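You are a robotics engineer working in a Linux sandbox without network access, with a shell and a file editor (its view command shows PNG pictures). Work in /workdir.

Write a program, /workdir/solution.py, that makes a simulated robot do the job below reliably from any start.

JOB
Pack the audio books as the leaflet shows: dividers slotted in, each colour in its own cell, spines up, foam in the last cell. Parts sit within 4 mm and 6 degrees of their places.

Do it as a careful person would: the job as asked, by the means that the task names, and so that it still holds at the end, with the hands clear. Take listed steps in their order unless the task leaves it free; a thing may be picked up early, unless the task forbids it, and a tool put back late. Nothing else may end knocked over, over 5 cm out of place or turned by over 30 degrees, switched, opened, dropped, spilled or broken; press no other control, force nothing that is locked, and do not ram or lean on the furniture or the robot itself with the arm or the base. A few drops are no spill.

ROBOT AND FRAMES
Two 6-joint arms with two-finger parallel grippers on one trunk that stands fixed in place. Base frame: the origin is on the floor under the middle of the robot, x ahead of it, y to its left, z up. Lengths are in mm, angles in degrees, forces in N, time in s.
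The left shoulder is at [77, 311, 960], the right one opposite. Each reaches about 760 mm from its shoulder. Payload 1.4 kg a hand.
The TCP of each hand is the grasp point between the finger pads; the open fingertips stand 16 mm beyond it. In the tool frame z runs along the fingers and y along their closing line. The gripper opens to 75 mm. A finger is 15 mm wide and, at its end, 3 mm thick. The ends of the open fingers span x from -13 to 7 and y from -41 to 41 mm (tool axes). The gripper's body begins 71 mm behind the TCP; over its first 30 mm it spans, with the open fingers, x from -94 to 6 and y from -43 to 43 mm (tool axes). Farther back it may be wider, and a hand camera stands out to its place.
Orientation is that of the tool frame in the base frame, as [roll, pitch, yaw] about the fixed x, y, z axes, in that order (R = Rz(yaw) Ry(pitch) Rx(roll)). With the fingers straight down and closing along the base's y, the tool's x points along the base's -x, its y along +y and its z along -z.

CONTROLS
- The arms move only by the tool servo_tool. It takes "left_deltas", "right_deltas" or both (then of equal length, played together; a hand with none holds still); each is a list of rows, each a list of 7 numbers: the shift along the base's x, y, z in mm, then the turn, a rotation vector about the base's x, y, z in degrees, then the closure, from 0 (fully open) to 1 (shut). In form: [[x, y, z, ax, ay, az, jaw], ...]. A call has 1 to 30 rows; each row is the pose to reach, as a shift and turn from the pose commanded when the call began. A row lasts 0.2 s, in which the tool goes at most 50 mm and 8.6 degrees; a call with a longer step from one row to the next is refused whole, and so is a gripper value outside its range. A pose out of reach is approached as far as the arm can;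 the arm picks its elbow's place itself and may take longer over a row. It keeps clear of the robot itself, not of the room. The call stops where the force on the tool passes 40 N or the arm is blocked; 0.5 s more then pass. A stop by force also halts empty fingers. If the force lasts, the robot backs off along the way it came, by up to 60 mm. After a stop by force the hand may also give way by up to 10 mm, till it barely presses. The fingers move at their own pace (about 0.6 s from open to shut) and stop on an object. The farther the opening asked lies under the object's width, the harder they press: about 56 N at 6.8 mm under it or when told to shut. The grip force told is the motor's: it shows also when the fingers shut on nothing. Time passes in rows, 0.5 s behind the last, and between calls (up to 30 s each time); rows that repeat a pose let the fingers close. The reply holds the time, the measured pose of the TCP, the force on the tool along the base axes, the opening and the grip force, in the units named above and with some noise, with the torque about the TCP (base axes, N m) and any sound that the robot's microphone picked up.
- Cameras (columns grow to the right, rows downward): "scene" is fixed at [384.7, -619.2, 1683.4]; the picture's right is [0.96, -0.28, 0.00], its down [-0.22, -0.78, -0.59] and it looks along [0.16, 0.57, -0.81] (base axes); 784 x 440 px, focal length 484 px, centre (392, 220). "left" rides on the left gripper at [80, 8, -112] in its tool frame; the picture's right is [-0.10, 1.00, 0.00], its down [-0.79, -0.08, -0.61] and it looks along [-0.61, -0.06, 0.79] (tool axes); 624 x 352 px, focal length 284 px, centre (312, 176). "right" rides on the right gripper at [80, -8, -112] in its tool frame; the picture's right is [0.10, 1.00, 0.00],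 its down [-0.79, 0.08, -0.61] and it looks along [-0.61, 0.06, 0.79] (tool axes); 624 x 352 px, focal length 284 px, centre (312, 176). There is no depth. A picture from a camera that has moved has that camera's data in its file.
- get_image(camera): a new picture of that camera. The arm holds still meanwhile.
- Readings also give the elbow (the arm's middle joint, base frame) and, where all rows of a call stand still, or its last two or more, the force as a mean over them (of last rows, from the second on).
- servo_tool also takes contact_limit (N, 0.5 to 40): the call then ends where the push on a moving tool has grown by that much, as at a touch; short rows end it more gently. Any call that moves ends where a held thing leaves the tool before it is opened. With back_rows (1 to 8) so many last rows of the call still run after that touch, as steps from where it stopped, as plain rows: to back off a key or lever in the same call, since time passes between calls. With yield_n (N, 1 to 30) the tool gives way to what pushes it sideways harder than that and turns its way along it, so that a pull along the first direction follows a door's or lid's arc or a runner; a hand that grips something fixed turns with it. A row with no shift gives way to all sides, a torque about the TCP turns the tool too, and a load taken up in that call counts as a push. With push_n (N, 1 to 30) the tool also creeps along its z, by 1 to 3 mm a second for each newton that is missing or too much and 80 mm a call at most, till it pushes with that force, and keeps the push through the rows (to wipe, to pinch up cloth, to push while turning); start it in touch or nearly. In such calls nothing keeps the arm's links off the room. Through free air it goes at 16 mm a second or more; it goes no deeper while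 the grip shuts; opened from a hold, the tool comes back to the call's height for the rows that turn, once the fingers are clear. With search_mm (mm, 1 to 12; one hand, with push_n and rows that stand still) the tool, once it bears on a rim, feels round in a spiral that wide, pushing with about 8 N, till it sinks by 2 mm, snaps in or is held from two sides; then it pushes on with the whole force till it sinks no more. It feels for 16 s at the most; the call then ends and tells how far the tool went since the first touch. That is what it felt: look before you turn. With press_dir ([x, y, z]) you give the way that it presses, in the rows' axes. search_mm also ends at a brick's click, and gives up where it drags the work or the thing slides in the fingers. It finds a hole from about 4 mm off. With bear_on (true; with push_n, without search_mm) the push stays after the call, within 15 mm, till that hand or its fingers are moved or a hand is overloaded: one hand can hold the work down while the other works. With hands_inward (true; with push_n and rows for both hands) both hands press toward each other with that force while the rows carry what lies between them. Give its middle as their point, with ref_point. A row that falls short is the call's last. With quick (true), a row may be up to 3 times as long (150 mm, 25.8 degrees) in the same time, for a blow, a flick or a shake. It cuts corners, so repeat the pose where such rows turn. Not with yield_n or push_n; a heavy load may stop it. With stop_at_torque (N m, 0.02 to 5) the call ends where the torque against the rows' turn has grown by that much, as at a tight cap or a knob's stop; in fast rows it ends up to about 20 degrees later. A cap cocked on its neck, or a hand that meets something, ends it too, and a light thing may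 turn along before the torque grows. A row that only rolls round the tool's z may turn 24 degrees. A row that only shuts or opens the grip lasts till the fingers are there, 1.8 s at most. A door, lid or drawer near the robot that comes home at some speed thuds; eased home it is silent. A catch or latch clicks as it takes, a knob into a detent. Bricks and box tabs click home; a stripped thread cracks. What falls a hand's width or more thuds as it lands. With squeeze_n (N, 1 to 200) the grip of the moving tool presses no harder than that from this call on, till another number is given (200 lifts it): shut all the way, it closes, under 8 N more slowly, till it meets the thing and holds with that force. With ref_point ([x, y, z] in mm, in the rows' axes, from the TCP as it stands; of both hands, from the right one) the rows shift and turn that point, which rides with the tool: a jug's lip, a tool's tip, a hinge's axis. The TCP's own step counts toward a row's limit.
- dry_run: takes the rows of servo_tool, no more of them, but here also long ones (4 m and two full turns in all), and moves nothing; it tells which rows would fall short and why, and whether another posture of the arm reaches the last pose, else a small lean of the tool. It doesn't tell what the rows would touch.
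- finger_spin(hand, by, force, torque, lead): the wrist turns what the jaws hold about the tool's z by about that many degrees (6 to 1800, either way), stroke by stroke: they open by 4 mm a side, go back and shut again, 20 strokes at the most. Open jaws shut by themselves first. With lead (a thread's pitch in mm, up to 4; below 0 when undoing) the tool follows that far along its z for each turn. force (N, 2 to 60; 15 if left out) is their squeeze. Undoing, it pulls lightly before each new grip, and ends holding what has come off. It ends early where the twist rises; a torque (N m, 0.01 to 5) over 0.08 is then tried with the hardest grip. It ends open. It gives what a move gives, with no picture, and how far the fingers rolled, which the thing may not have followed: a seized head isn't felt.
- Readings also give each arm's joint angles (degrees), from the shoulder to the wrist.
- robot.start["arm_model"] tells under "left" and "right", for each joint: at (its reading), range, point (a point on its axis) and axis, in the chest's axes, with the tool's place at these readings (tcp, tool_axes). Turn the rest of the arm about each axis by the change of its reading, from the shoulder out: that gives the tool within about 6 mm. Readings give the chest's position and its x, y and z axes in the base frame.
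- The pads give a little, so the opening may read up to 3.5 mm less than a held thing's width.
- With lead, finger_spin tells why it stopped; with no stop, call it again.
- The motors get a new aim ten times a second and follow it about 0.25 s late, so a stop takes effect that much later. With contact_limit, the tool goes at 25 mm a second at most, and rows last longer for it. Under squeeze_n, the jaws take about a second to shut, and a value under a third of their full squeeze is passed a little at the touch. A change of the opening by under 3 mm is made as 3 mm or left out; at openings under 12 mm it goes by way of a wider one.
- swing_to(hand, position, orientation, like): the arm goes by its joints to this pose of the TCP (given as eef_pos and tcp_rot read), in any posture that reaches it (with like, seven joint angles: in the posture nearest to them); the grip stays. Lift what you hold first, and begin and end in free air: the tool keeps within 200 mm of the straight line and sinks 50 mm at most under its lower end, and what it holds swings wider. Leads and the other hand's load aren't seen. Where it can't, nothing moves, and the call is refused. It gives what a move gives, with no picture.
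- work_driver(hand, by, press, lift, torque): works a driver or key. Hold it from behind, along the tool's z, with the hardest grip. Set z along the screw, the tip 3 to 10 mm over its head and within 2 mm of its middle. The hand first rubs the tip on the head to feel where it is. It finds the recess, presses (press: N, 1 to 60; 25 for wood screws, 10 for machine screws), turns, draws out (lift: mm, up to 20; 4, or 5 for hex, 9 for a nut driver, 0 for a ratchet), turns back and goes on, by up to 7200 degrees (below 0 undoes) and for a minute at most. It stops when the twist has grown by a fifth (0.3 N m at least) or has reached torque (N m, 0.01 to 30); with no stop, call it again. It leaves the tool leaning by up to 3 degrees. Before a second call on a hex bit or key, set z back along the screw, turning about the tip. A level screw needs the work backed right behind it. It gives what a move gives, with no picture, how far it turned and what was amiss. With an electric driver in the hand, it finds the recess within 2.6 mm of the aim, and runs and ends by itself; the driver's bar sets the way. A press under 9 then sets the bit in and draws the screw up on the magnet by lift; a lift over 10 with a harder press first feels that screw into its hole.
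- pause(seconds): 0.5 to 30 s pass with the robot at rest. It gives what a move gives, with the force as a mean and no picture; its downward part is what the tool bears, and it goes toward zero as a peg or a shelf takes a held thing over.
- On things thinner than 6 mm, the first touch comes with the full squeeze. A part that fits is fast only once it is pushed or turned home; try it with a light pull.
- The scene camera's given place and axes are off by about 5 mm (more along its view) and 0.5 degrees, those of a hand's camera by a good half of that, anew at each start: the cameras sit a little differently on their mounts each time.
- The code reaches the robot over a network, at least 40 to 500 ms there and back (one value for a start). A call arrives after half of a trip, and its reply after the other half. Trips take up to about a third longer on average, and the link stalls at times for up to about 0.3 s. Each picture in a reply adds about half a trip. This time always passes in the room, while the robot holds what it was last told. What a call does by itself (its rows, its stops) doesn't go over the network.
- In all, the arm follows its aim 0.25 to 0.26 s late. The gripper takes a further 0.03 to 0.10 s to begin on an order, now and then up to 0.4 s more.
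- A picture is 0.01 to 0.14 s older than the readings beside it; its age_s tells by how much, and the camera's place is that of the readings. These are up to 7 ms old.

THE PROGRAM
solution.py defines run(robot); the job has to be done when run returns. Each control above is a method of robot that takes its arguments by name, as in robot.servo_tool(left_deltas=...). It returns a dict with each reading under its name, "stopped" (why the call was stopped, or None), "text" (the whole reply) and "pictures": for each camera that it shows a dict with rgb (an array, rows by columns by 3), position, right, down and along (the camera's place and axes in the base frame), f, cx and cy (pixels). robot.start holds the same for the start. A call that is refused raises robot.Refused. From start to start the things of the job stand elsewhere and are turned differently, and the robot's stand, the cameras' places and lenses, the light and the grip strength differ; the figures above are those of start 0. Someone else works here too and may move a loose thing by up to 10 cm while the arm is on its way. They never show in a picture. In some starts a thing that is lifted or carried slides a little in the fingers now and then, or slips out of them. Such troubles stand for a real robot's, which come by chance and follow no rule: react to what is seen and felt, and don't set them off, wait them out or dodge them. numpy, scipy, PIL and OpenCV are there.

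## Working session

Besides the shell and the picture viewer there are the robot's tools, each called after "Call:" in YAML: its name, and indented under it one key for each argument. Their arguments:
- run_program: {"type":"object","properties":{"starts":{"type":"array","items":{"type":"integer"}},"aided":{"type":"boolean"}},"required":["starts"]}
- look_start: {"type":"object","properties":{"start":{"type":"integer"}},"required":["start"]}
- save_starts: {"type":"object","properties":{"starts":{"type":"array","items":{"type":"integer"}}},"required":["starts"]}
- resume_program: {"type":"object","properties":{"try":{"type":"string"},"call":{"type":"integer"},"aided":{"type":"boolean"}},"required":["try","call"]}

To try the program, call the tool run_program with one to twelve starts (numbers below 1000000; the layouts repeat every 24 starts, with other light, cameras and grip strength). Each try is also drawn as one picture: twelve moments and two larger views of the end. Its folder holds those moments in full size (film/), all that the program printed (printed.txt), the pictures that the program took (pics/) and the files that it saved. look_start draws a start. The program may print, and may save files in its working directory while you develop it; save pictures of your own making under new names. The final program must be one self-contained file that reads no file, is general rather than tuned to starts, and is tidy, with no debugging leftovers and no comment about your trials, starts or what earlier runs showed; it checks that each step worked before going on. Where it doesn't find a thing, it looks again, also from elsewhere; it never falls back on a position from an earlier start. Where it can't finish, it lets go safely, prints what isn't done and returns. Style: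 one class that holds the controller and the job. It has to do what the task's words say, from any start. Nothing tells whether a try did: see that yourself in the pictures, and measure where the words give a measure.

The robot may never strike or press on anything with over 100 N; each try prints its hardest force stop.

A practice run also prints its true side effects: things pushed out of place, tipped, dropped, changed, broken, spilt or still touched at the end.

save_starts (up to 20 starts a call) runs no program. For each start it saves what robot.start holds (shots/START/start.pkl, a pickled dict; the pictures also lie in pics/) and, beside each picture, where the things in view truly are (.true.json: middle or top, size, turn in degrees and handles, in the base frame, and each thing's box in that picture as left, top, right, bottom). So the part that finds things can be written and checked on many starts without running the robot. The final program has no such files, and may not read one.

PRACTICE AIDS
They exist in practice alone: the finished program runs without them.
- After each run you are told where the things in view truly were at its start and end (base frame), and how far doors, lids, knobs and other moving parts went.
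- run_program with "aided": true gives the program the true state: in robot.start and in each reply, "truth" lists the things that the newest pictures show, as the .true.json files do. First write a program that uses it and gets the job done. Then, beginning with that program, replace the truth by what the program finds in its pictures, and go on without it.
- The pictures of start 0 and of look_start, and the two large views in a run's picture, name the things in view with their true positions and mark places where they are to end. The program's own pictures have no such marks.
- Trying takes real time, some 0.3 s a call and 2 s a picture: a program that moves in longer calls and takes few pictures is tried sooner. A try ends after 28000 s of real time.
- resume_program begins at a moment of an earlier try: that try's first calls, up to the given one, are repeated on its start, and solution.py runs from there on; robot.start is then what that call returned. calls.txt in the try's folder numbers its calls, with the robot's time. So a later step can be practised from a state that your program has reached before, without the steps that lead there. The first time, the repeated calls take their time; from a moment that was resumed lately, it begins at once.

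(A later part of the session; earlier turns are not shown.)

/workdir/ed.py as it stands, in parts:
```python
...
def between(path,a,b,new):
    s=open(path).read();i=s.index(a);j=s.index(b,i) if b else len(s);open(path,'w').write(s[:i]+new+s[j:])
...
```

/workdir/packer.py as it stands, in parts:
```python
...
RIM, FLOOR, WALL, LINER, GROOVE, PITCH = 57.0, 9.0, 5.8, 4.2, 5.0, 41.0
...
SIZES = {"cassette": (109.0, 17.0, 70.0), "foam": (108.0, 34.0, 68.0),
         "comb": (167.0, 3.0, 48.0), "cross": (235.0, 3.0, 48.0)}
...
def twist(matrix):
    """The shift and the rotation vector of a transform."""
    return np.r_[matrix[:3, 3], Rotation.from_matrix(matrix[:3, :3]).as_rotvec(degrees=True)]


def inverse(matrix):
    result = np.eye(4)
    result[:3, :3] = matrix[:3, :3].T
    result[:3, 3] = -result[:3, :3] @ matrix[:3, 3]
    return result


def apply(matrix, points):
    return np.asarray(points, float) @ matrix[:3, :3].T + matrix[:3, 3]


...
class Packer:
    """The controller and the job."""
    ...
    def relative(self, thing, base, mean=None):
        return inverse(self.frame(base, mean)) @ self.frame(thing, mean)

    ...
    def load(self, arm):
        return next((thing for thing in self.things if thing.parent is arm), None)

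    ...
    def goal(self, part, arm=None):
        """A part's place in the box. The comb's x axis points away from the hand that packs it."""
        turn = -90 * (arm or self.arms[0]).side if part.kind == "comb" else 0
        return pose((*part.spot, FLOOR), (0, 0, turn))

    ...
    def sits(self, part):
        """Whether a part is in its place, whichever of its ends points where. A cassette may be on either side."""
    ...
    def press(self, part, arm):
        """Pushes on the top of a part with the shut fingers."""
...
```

```bash
cd /workdir && grep -n -E "INSPECT|SEARCH [1-6] |Trying|Left|GRIP" runs/055_start544/log.txt | cut -c1-170 | head -70; cat src/c_tsearch.py
```

```text
84:GRIP comb divider left at=[-62.    0.   46.8] tilt=8 lean=0 roll=0 open=22 serves=True cost=8 #43
123:INSPECT comb divider m=0.69 [ 0.4 -0.5 -0.6 -0.1 -0.1 -0. ] True #70
124:GRIP cross divider left at=[-68.    0.   46.8] tilt=8 lean=0 roll=0 open=22 serves=True cost=8 #70
126:Trying again: the cross divider isn't where it was
130:SEARCH 1 cross divider [487.1 479.9 746.2]
135:GRIP cross divider left at=[-68.    0.   46.8] tilt=8 lean=0 roll=0 open=22 serves=True cost=8 #81
141:Trying again: the cross divider slipped out of the fingers
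145:SEARCH 2 cross divider [486.9 478.8 867.7]
150:GRIP cross divider left at=[-68.    0.   46.8] tilt=8 lean=0 roll=0 open=22 serves=True cost=8 #99
203:INSPECT cross divider m=0.62 [ 0.1 -2.   3.6 -1.5 -0.3 -0.2] True #130
204:GRIP cross divider right at=[-68.    0.   46.8] tilt=8 lean=0 roll=0 open=22 serves=True cost=8 #130
244:INSPECT cross divider m=0.59 [ 0.4  0.6  3.8  0.9 -0.2 -0. ] True #159
245:GRIP cross divider right at=[-68.    0.   46.8] tilt=8 lean=0 roll=0 open=22 serves=True cost=8 #159
285:INSPECT cross divider m=0.63 [-0.2  0.8  2.9  0.7 -0.1  0.4] True #186
286:GRIP red cassette left at=[-5.   0.  69.1] tilt=12 lean=0 roll=0 open=36 serves=True cost=15 #186
327:INSPECT red cassette m=0.59 [ 0.2  0.4  0.7 -2.1 -0.2 -0.1] True #215
328:GRIP red cassette right at=[-34.    0.   69.2] tilt=33 lean=0 roll=0 open=36 serves=True cost=33 #215
372:INSPECT red cassette m=0.82 [-0.4  0.2 -1.1  1.1 -0.2  0. ] True #243
373:GRIP yellow cassette left at=[-5.   0.  69.1] tilt=12 lean=0 roll=0 open=36 serves=True cost=12 #243
412:INSPECT yellow cassette m=0.58 [-0.4  0.4 -2.3  1.7  0.1  0.1] True #271
413:GRIP yellow cassette right at=[-20.    0.   69.5] tilt=24 lean=0 roll=0 open=36 serves=True cost=24 #271
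456:INSPECT yellow cassette m=0.86 [-0.4  2.   0.2  1.4  0.2  0.1] True #298
457:GRIP blue cassette left at=[-12.    0.   69.4] tilt=18 lean=0 roll=0 open=36 serves=True cost=18 #298
499:INSPECT blue cassette m=0.56 [-0.9  0.4 -2.6 -0.4 -0.6  0.2] True #327
500:GRIP blue cassette right at=[-12.    0.   69.4] tilt=18 lean=0 roll=0 open=36 serves=True cost=18 #327
541:INSPECT blue cassette m=0.86 [-0.2  0.8 -1.2  0.4 -0.5  0.4] True #354
542:GRIP white cassette left at=[-20.    0.   69.5] tilt=24 lean=0 roll=0 open=36 serves=True cost=24 #354
583:INSPECT white cassette m=0.71 [-0.4  0.9  1.7 -2.3  0.2  0.5] True #382
584:GRIP white cassette right at=[-12.    0.   69.4] tilt=18 lean=0 roll=0 open=36 serves=True cost=18 #382
588:Trying again: the right rack isn't where it was
599:GRIP white cassette right at=[-12.    0.   69.4] tilt=18 lean=0 roll=0 open=36 serves=True cost=18 #393
641:INSPECT white cassette m=0.50 [-0.8  1.   1.8 -2.1  0.7  0.1] True #419
642:GRIP green cassette left at=[ 0.   0.  68.5] tilt=5 lean=0 roll=0 open=36 serves=True cost=5 #419
682:INSPECT green cassette m=0.56 [ 1.3  0.2 -1.5  0.9  0.2 -0. ] True #447
683:GRIP green cassette right at=[-12.    0.   69.4] tilt=18 lean=0 roll=0 open=36 serves=True cost=18 #447
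726:INSPECT green cassette m=0.87 [ 0.5  0.  -0.7  0.6 -0.2 -0. ] True #474
727:GRIP orange cassette right at=[ 0.   0.  68.5] tilt=5 lean=0 roll=0 open=36 serves=True cost=5 #474
769:INSPECT orange cassette m=0.83 [ 0.8  0.2  0.2 -2.5  0.  -0.1] True #499
770:GRIP orange cassette right at=[-5.   0.  69.1] tilt=12 lean=0 roll=0 open=36 serves=True cost=12 #499
810:INSPECT orange cassette m=0.90 [-0.1 -1.   0.8 -3.9  0.1 -0. ] True #522
811:GRIP purple cassette left at=[ 0.   0.  68.5] tilt=5 lean=0 roll=0 open=36 serves=True cost=5 #522
852:INSPECT purple cassette m=0.46 [ 0.5  0.5 -0.7  1.1 -0.1 -0.3] True #550
853:GRIP purple cassette left at=[ 0.   0.  68.5] tilt=5 lean=0 roll=0 open=36 serves=True cost=5 #550
892:INSPECT purple cassette m=0.60 [ 0.5 -0.   1.3  0.7  0.3  0.1] True #574
893:GRIP white cassette none
895:Left for later: the white cassette can't be gripped where it is
901:SEARCH 3 white cassette [508.5 -23.9 750.5]
911:SEARCH 4 white cassette [508.5 -23.9 750.5]
919:SEARCH 5 white cassette [487.3 372.7   0.2]
939:SEARCH 6 white cassette [ 488.6 -215.4    0.4]
960:GRIP white cassette left at=[-20.    0.   69.5] tilt=24 lean=0 roll=0 open=36 serves=True cost=24 #622
962:Trying again: the white cassette isn't where it was
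1007:GRIP white cassette right at=[ 0.   0.  18.3] tilt=16 lean=0 roll=90 open=75 serves=False cost=303 #662
1017:Trying again: the white cassette slipped out of the fingers
1115:Left for later: the white cassette isn't found
1208:Left for later: the white cassette isn't found
    # ------------------------------------------------------------ searching for a part that has fallen or was moved

    def search(self, part, was_seen=True):
        """Looks for a part around its last place, then all over the table, and at last for a half hidden one."""
        last, clear = self.frame(part), SIZES[part.kind][0]
        rounds = [(self.ground(holder) + (ahead, 0, 0), 85, 1.6 * clear + 20)
                  for ahead in (0, 190) for holder in (*self.racks, self.box)]
        if was_seen:
            rounds = [(last[:3, 3], 40, clear), (last[:3, 3], 85, clear), *rounds, (last[:3, 3], 25, 80)]
        for centre, spread, least in rounds:
            if self.locate(part, self.search_views(part, centre), centre, heading(last), spread) > least:
                return self.attach(part, self.holder_under(self.frame(part)))
            self.reset(part, None, last, np.zeros(6))
            part.lost = True
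        raise Postponed(f"the {part.name} isn't found")

    def search_views(self, part, centre):
        """Pictures of a place from three sides, in which the known things are recognised."""
        arm, views = self.nearest_arm(centre), []
        self.park(self.other(arm))
        for turn in np.array([-55, 55, 0, -30, 30]) + self.random.uniform(-8, 8, 5):
            view = self.look_at(arm, centre, turn)
            if self.recognise(view, self.standing()):
                view.camera = Record(kind="camera", name=arm.name, parent=None, place=self.frame(arm.camera),
                                     states=self.certain)
                views.append(view)
            if len(views) == 3:
                return views
        for holder in (*self.racks, self.box):
            if holder.match < holder.least:
                self.lose(holder)
        raise Trouble(f"the things around the {part.name} aren't where they were")

    def add_evidence(self, view, part):
        """Adds to a view the depth of the known things, and the colour and edges that they don't explain."""
        things, shape = self.standing(), view.hidden.shape
        rows, columns = np.mgrid[:shape[0]:2, :shape[1]:2]
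        rays = np.c_[(np.c_[columns.ravel(), rows.ravel()] - view.centre) / view.focal, np.ones(rows.size)]
        hits = cast(np.zeros(3), rays, [(self.relative(thing, view.camera), thing.shape) for thing in things])
        depth, solid, face = (cv2.resize(each.reshape(rows.shape), shape[::-1], interpolation=cv2.INTER_NEAREST)
                              for each in (np.minimum(hits[0], 2000), hits[1], hits[2]))
        view.depth = (depth + np.array([-4 if thing in self.parts else 5 for thing in things])[solid]) * ~view.hidden
        view.tint = 2 * self.tint(view, part.colour)
        for number in np.unique(solid[~view.hidden]):
            region = (solid == number) & ~view.hidden
            wooden = number >= 0 and things[number] not in self.parts
            view.tint[region] -= min(np.percentile(view.tint[region], 45 if wooden else 80), 0.85)
        view.tint = np.maximum(view.tint, -0.1) - 0.15
        expected = cv2.morphologyEx((3 * solid + face).astype(np.int16), cv2.MORPH_GRADIENT, np.ones((3, 3))) > 0
        weight = 1 - 0.6 * np.minimum(2 * blurred(expected.astype(np.float32), 1.5), 1)
        view.novel = [np.minimum(maps, maps * weight) - 0.05 for maps in (view.coarse, view.fine)]

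    def relief(self, centre):
        """Heights of the known things around a place, in 2 mm cells: of their cores, and with a margin."""
        heights = np.full((1, 300, 300), TABLE, np.float32)
        for thing in self.standing():
            for cuboid in thing.shape:
                points = apply(self.frame(thing), corners(cuboid[None]))
                cells, mask = np.rint((points[:, :2] - centre[:2]) / 2 + 150), np.zeros((300, 300), np.uint8)
                cv2.fillConvexPoly(mask, cv2.convexHull(cells.astype(np.int32)), 1)
                heights[0] = np.maximum(heights[0], mask * points[:, 2].max())
        maps = np.array([cv2.erode(heights[0], np.ones((3, 3))), cv2.dilate(heights[0], np.ones((5, 5)))])
        return Record(maps=maps - TABLE, corner=centre[:2] - 300)

    @staticmethod
    def gaps_below(relief, size, places):
        """How far a block is above the cores and above the margins of what is under it."""
        points = edge_points(np.outer((-0.5, 0.5), size)[None], 7).point.astype(np.float32)
        points = points @ places[:, :3, :3].swapaxes(1, 2).astype(np.float32) + places[:, None, :3, 3]
        cells = (points[..., :2] - relief.corner) / 2
        return [np.min(points[..., 2] - look_up(relief.maps, cells, layer), axis=1) - TABLE for layer in (0, 1)]

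    def pose_scores(self, views, size, places, fine=False):
        """How well a block of this size suits the views at each pose of its middle, by colour and by edges."""
        faces, edges = face_points(size, 16), edge_points(np.outer((-0.5, 0.5), size)[None], 13)
        scores = np.zeros(len(places))
        for view in views:
            matrices = (inverse(self.frame(view.camera)) @ places).astype(np.float32)
            turns, shifts = matrices[:, :3, :3].swapaxes(1, 2), matrices[:, None, :3, 3]
            eyes = -shifts @ matrices[:, :3, :3]
            points = faces.point.astype(np.float32) @ turns + shifts
            pixels, depths = project(view, points), np.maximum(points[..., 2], 100)
            areas = np.maximum(np.sum((eyes - faces.point) * faces.area, axis=2), 0) * view.focal ** 2 / depths ** 3
            seen = depths < look_up(view.depth[None], pixels)
            scores += np.sum(seen * areas * look_up(view.tint[None], pixels), axis=1) / 15
            points = edges.point.astype(np.float32) @ turns + shifts
            pixels = project(view, points)
            tangents = project(view, points + edges.along.astype(np.float32) @ turns) - pixels
            layers = direction_layer(tangents.reshape(-1, 2) @ [[0, 1], [-1, 0]]).reshape(len(places), -1)
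            outline = ((eyes - edges.point) * edges.normals > 0).sum(2)
            seen = (100 < points[..., 2]) & (points[..., 2] < look_up(view.depth[None], pixels))
            scores += 13 * np.sum(seen * np.array([0, 1, 0.4])[outline] * np.linalg.norm(tangents, axis=2)
                                  * look_up(view.novel[int(fine)], pixels, layers), axis=1)
        return scores

    def drawn_poses(self, relief, size, centre, yaw, spread, count=4000):
        """Random poses of a block's middle around a place, resting on whatever is there."""
        def mixed(shares, *choices):
            return np.choose(self.random.choice(len(shares), count, p=shares), choices)

        anyhow, about = self.random.uniform(-90, 90, (3, count)), self.random.normal(size=(3, count))
        angles = np.c_[mixed((0.3, 0.3, 0.4), 0, 90, anyhow[0]),
                       mixed((0.5, 0.45, 0.05), 0, 10 * about[1], anyhow[1]),
                       mixed((0.3, 0.3, 0.4), yaw + 2 * about[2], yaw + 15 * about[2], anyhow[2])]
        around = mixed((0.3, 0.7), 12, spread)[:, None] * self.random.normal(size=(count, 2))
        places = poses(np.c_[centre[:2] + around, np.zeros(count)], Rotation.from_euler("xyz", angles, degrees=True))
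        places[:, 2, 3] = -mixed((0.6, 0.4), *self.gaps_below(relief, size, places))
        return places

    def likeliest_pose(self, views, size, centre, yaw, spread):
        """The pose of a block's middle and its score: the best of many drawn ones, improved step by step."""
        relief = self.relief(centre)
        places = [self.drawn_poses(relief, size, centre, yaw, spread) for _ in range(10)]
        scores = np.concatenate([self.pose_scores(views, size, part) for part in places])
        places = np.vstack(places)[np.argsort(-scores)]
        for step, kept in zip(np.geomspace(7, 0.5, 16), np.geomspace(200, 20, 16).astype(int)):
            noise = step * self.random.normal(size=(kept, 30, 6)) * (self.random.uniform(size=(kept, 30, 6)) < 0.5)
            noise[:, 0], noise = 0, noise.reshape(-1, 6)
            trials = np.repeat(places[:kept], 30, axis=0) @ poses(
                noise[:, :3], Rotation.from_rotvec(noise[:, 3:] * 2 / size[[2, 0, 0]]))
            cores, margins = self.gaps_below(relief, size, trials)
            trials[:, 2, 3] += np.maximum(-cores - 3, 0) - np.maximum(margins - 3, 0)
            scores = self.pose_scores(views, size, trials, step < 1.3).reshape(kept, -1)
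            places = trials[np.arange(kept) * 30 + scores.argmax(1)][np.argsort(-scores.max(1))]
        return places[0], scores.max()

    def locate(self, part, views, centre, yaw, spread):
        """Finds a part's pose in the views, and which of its long edges is its top. Returns how well it shows."""
        size = np.array(SIZES[part.kind])
        for view in views:
            self.add_evidence(view, part)
        middle, score = self.likeliest_pose(views, size, centre, yaw, spread)
        ways = [middle @ pose(turn=(roll, 0, 0)) @ pose((0, 0, -size[2] / 2)) for roll in (0, 180)]
        place = max(ways, key=lambda way: self.marks_seen(part, views, way) + 0.3 * way[2, 2])
        self.reset(part, None, place, (2, 2, 2, 2, 1, 1))
        matches = [self.fit(view, [part]) for view in views]
        middle = self.frame(part) @ pose((0, 0, size[2] / 2))
        score = min(score, self.pose_scores(views, size, middle[None], fine=True)[0] + 30)
        away = np.linalg.norm(middle[:2, 3] - centre[:2])
        return score - max(away - 1.5 * spread, 0) - 200 * max(1.15 - np.nansum(matches), 0)

    def marks_seen(self, part, views, place):
        """How much the picture on a cassette's face, or a divider's slots, stand out where this pose has them."""
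        length, thickness, height = SIZES[part.kind]
        plain = [(x, z) for x in np.linspace(3 - length / 2, length / 2 - 3, 12) for z in (3, height - 3)]
        marks = {"cassette": itertools.product(range(15, 47, 5), range(12, 60, 6)), "foam": plain,
                 "comb": itertools.product((-PITCH, 0, PITCH), range(28, 46, 2)),
                 "cross": itertools.product((0,), range(3, 22))}[part.kind]
        marks, contrasts = list(marks), [0]
        for view in views:
            matrix = inverse(self.frame(view.camera)) @ place
            eye = apply(inverse(matrix), (0, 0, 0))
            face, colours = np.sign(eye[1]), []
            for spots in (plain, marks):
                points = apply(matrix, [(face * x, face * thickness / 2, z) for x, z in spots])
                pixels = project(view, points)
                seen = np.maximum(points[:, 2], 25) < look_up(view.depth[None], pixels)
                column, row = np.rint(pixels[seen]).astype(int).T
                colours.append(view.features[row, column])
            if min(map(len, colours)) > 6:
                unlike = np.linalg.norm(colours[1] - np.median(colours[0], axis=0), axis=1)
                contrasts.append(np.tanh(unlike / 0.6).mean() * abs(eye[1]) / np.linalg.norm(eye))
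        return sum(contrasts) * (part.kind != "foam")
```

```bash
cd /workdir && sed -n 884,895p runs/055_start544/log.txt | cut -c1-160; head -30 rep.py
```

```text
      fit 557 view 219 right cassettex1 m=0.64 z=1.6
   seen [-111.5  -10.3   31.9] [ -2.6 -10.4  33.8] in hand [  0.3  -0.1  73.    0.5 174.9  -0.4] #570
      fit 558 view 221 right boxx19 m=0.40 z=1.2
      fit 559 view 222 left boxx19 m=0.50 z=2.5
      fit 560 view 221 right cassettex1 m=0.53 z=0.4
      fit 561 view 222 left cassettex1 m=0.60 z=0.3
      fit 562 view 221 right cassettex1 m=0.11 z=0.6
      fit 563 view 221 right cassettex1 m=0.14 z=0.5
INSPECT purple cassette m=0.60 [ 0.5 -0.   1.3  0.7  0.3  0.1] True #574
GRIP white cassette none
DRAG False white cassette to [508.5 -23.9 750.5] #574
Left for later: the white cassette can't be gripped where it is
from offl import *
import types,gzip,os
g={};exec(compile(open('packer.py').read(),'packer','exec'),g);globals().update(g)
m=types.ModuleType('packer_rec');sys.modules['packer_rec']=m;m.Record=Record
def state(run,n):
    d=run if os.path.isdir(str(run)) else sorted(glob.glob(f'runs/*_start{run}'))[-1]
    st,v,things,a,k=pickle.load(gzip.open(f'{d}/fit{n:03d}.pkl'));P=Packer.__new__(Packer);P.__dict__.update(st)
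    im=cv2.imread(f'{d}/view{v.id:03d}.png',-1);v.rgb=im[...,2::-1].astype(np.float32);v.hidden=im[...,3]<255;prepared(v)
    return P,v,things,a,k
def mont(ims,cols=2,w=780,out='v/m.png'):
    ims=[cv2.resize(i,(w,int(w*0.563)),interpolation=cv2.INTER_AREA) for i in ims]
    while len(ims)%cols: ims.append(ims[0]*0)
    cv2.imwrite(out,np.vstack([np.hstack(ims[i:i+cols]) for i in range(0,len(ims),cols)]))
if __name__=='__main__':
    ims=[]
    for n in sys.argv[2:]:
        P,v,things,a,k=state(sys.argv[1],int(n));print(n,round(P.fit(v,things,0.0),2));ims.append(draw(g,P,v,things))
    mont(ims,min(2,len(ims)))
```

```bash
cd /workdir && cat > t60.py <<'E'
from rep import *
np.set_printoptions(precision=1,suppress=True,linewidth=200)
d=sys.argv[1]
for n in map(int,sys.argv[2:]):
    st,v,things,a,k=pickle.load(gzip.open(f'{d}/fit{n:03d}.pkl'));P=Packer.__new__(Packer);P.__dict__.update(st)
    out=[]
    for p in P.parts:
        if p.colour=='white' and p.parent is P.box:
            pl=P.relative(p,P.box);mid=(0,0,35)
            out.append(f"{apply(pl,mid)-mid-(*p.cell,FLOOR)} {twist(inverse(P.goal(p))@pl)[3:]} sd{np.sqrt(np.diag(P.covariance)[p.states])} {P.sits(p)}")
    print(n,' | '.join(out))
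E
python3 t60.py runs/055_start544 400 420 440 460 480 500 520 540 563
```

```text
400 [-0.1 -7.8  1.2] [-2.3  0.   0.5] sd[0.2 0.7 0.2 0.6 0.2 0.1] True
420 [-0.1 -8.   1.1] [-2.4 -0.2  0.4] sd[0.1 0.5 0.1 0.4 0.1 0.1] True | [-0.5 13.   1.5] [-1.5  0.4  0.2] sd[0.2 0.6 0.1 0.5 0.2 0.1] True
440 [-0.1 -8.3  1.1] [-2.8 -0.2  0.5] sd[0.1 0.4 0.1 0.4 0.1 0.1] True | [-0.5 13.2  1.4] [-1.2  0.3  0.2] sd[0.2 0.6 0.1 0.5 0.1 0.1] True
460 [-0.1 -8.3  1.1] [-2.9 -0.2  0.5] sd[0.1 0.4 0.1 0.4 0.1 0.1] True | [-0.5 13.3  1.3] [-1.1  0.3  0.2] sd[0.2 0.6 0.1 0.5 0.1 0.1] False
480 [-0.2 -8.3  1.1] [-2.9 -0.2  0.4] sd[0.1 0.4 0.1 0.4 0.1 0.1] True | [-0.5 13.4  1.3] [-1.   0.3  0.2] sd[0.2 0.6 0.1 0.4 0.1 0.1] False
500 [-0.2 -8.3  1.1] [-2.8 -0.2  0.4] sd[0.1 0.4 0.1 0.3 0.1 0.1] True | [-0.5 13.5  1.2] [-0.8  0.2  0.2] sd[0.1 0.5 0.1 0.4 0.1 0.1] False
520 [-0.2 -8.3  1.1] [-2.7 -0.2  0.5] sd[0.1 0.4 0.1 0.3 0.1 0.1] True | [-0.5 13.6  1.2] [-0.6  0.2  0.2] sd[0.1 0.5 0.1 0.4 0.1 0.1] False
540 [-0.2 -8.4  1.1] [-2.8 -0.2  0.5] sd[0.1 0.3 0.1 0.3 0.1 0.1] True | [-0.6 13.8  1.2] [-0.3  0.2  0.3] sd[0.1 0.4 0.1 0.4 0.1 0.1] False
563 [-0.2 -8.4  1.1] [-2.9 -0.3  0.4] sd[0.1 0.3 0.1 0.3 0.1 0.1] True | [-0.6 13.9  1.2] [-0.   0.2  0.3] sd[0.1 0.4 0.1 0.3 0.1 0.1] False
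```

```bash
cd /workdir && PYTHONPATH=. python3 - <<'E'
from ed import *
between(G,'    def sits(self, part):','    def press(self, part, arm):','''    def sits(self, part):
        """Whether a part is in its place, whichever of its ends points where.

        A cassette may be on either side of its cell; however far out it seems, the wall keeps it in its place.
        """
        if part.lost or part.spot is None or part.parent in self.arms:
            return False
        place, middle = self.relative(part, self.box), (0, 0, SIZES[part.kind][2] / 2)
        along, aside, up = np.abs(apply(place, middle) - middle - (*part.cell, FLOOR))
        turn = (inverse(self.goal(part)) @ place)[:3, :3]
        return (min(abs(turn[0, 0]), turn[2, 2]) > np.cos(np.radians(7)) and along < 4 and up < 5.5
                and (5.6 < aside < PITCH / 2 - 2 if part.kind == "cassette" else aside < 3.8))

''')
E
sed -n '/def sits/,/def press/p' src/g_put.py; grep -n "^PITCH\|PITCH =" src/a_head.py; ./build.sh && python3 lint.py packer.py; cat t37.py | head -30; cat s3.sh
```

```text
    def sits(self, part):
        """Whether a part is in its place, whichever of its ends points where.

        A cassette may be on either side of its cell; however far out it seems, the wall keeps it in its place.
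        """
        if part.lost or part.spot is None or part.parent in self.arms:
            return False
        place, middle = self.relative(part, self.box), (0, 0, SIZES[part.kind][2] / 2)
        along, aside, up = np.abs(apply(place, middle) - middle - (*part.cell, FLOOR))
        turn = (inverse(self.goal(part)) @ place)[:3, :3]
        return (min(abs(turn[0, 0]), turn[2, 2]) > np.cos(np.radians(7)) and along < 4 and up < 5.5
                and (5.6 < aside < PITCH / 2 - 2 if part.kind == "cassette" else aside < 3.8))

    def press(self, part, arm):
22:RIM, FLOOR, WALL, LINER, GROOVE, PITCH = 57.0, 9.0, 5.8, 4.2, 5.0, 41.0
2353 solution.py
unused top []
unused methods Record ['__init__']
unused methods Trouble []
unused methods Postponed []
unused methods Packer ['__init__']
attrs never read []
long [] triple blank 0 double in class 0
import numpy as np,sys
from t34 import inbox,load
R=[]
for d in sys.argv[1:]:
    last={}
    for n,c,T in load(d):
        for nm,z in inbox(T) or []:
            if nm[:5] in('boxed','foam '): last[(nm[:4],int(np.sign(z.real)),int(np.floor(z.imag/20.5)) if nm[0]=='b' else 0)]=z
    for k,z in last.items():
        cy=np.round((z.imag-20.5)/41)*41+20.5
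        R.append((int(d[-3:]),k[0]=='foam',abs(z.real)-57.9,abs(z.imag-cy),z.real,z.imag))
R=np.array(R);np.set_printoptions(precision=1,suppress=True)
C=R[R[:,1]==0];print(len(C),'x',np.percentile(C[:,2],[0,2,10,50,90,98,100]),'y',np.percentile(C[:,3],[0,2,10,50,90,98,100]))
for nom in (8.5,9,9.5): print(nom,np.sort(np.hypot(C[:,2],C[:,3]-nom))[-8:])
print(C[np.argsort(-np.hypot(C[:,2],C[:,3]-9.25))[:6]]);print(R[R[:,1]==1])
#!/bin/bash
for d in runs/$1_start*; do echo "${d#runs/}: $(grep -E '^(Trying|Left for|Stopping|Not packed|The box|The hands|Traceback|HANDOVER|DRAG|REGRIP|SETDOWN)' $d/log.txt | sed -E 's/^Trying again: the //; s/ out of the fingers//; s/(SETDOWN|HANDOVER|REGRIP|DRAG \w+) (\w+).*/\1 \2/; s/ cassette//; s/The box is packed./OK/' | uniq -c | sed -E 's/^ +1 //; s/^ +//' | tr '\n' ';' | cut -c1-${2:-600})"; done
```

```bash
cd /workdir && sed -i 's|(5.6 < aside < PITCH / 2 - 2 if part.kind|(5.6 < aside < 16 if part.kind|' src/g_put.py && ./build.sh && python3 lint.py packer.py && rm -rf src_v11 && cp -r src src_v11 && df -h /workdir | tail -1 && du -sh runs
```

```text
2353 solution.py
unused top []
unused methods Record ['__init__']
unused methods Trouble []
unused methods Postponed []
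unused methods Packer ['__init__']
attrs never read []
long [] triple blank 0 double in class 0
/dev/vda        252G   51G   32G  62% /
48G	runs
```

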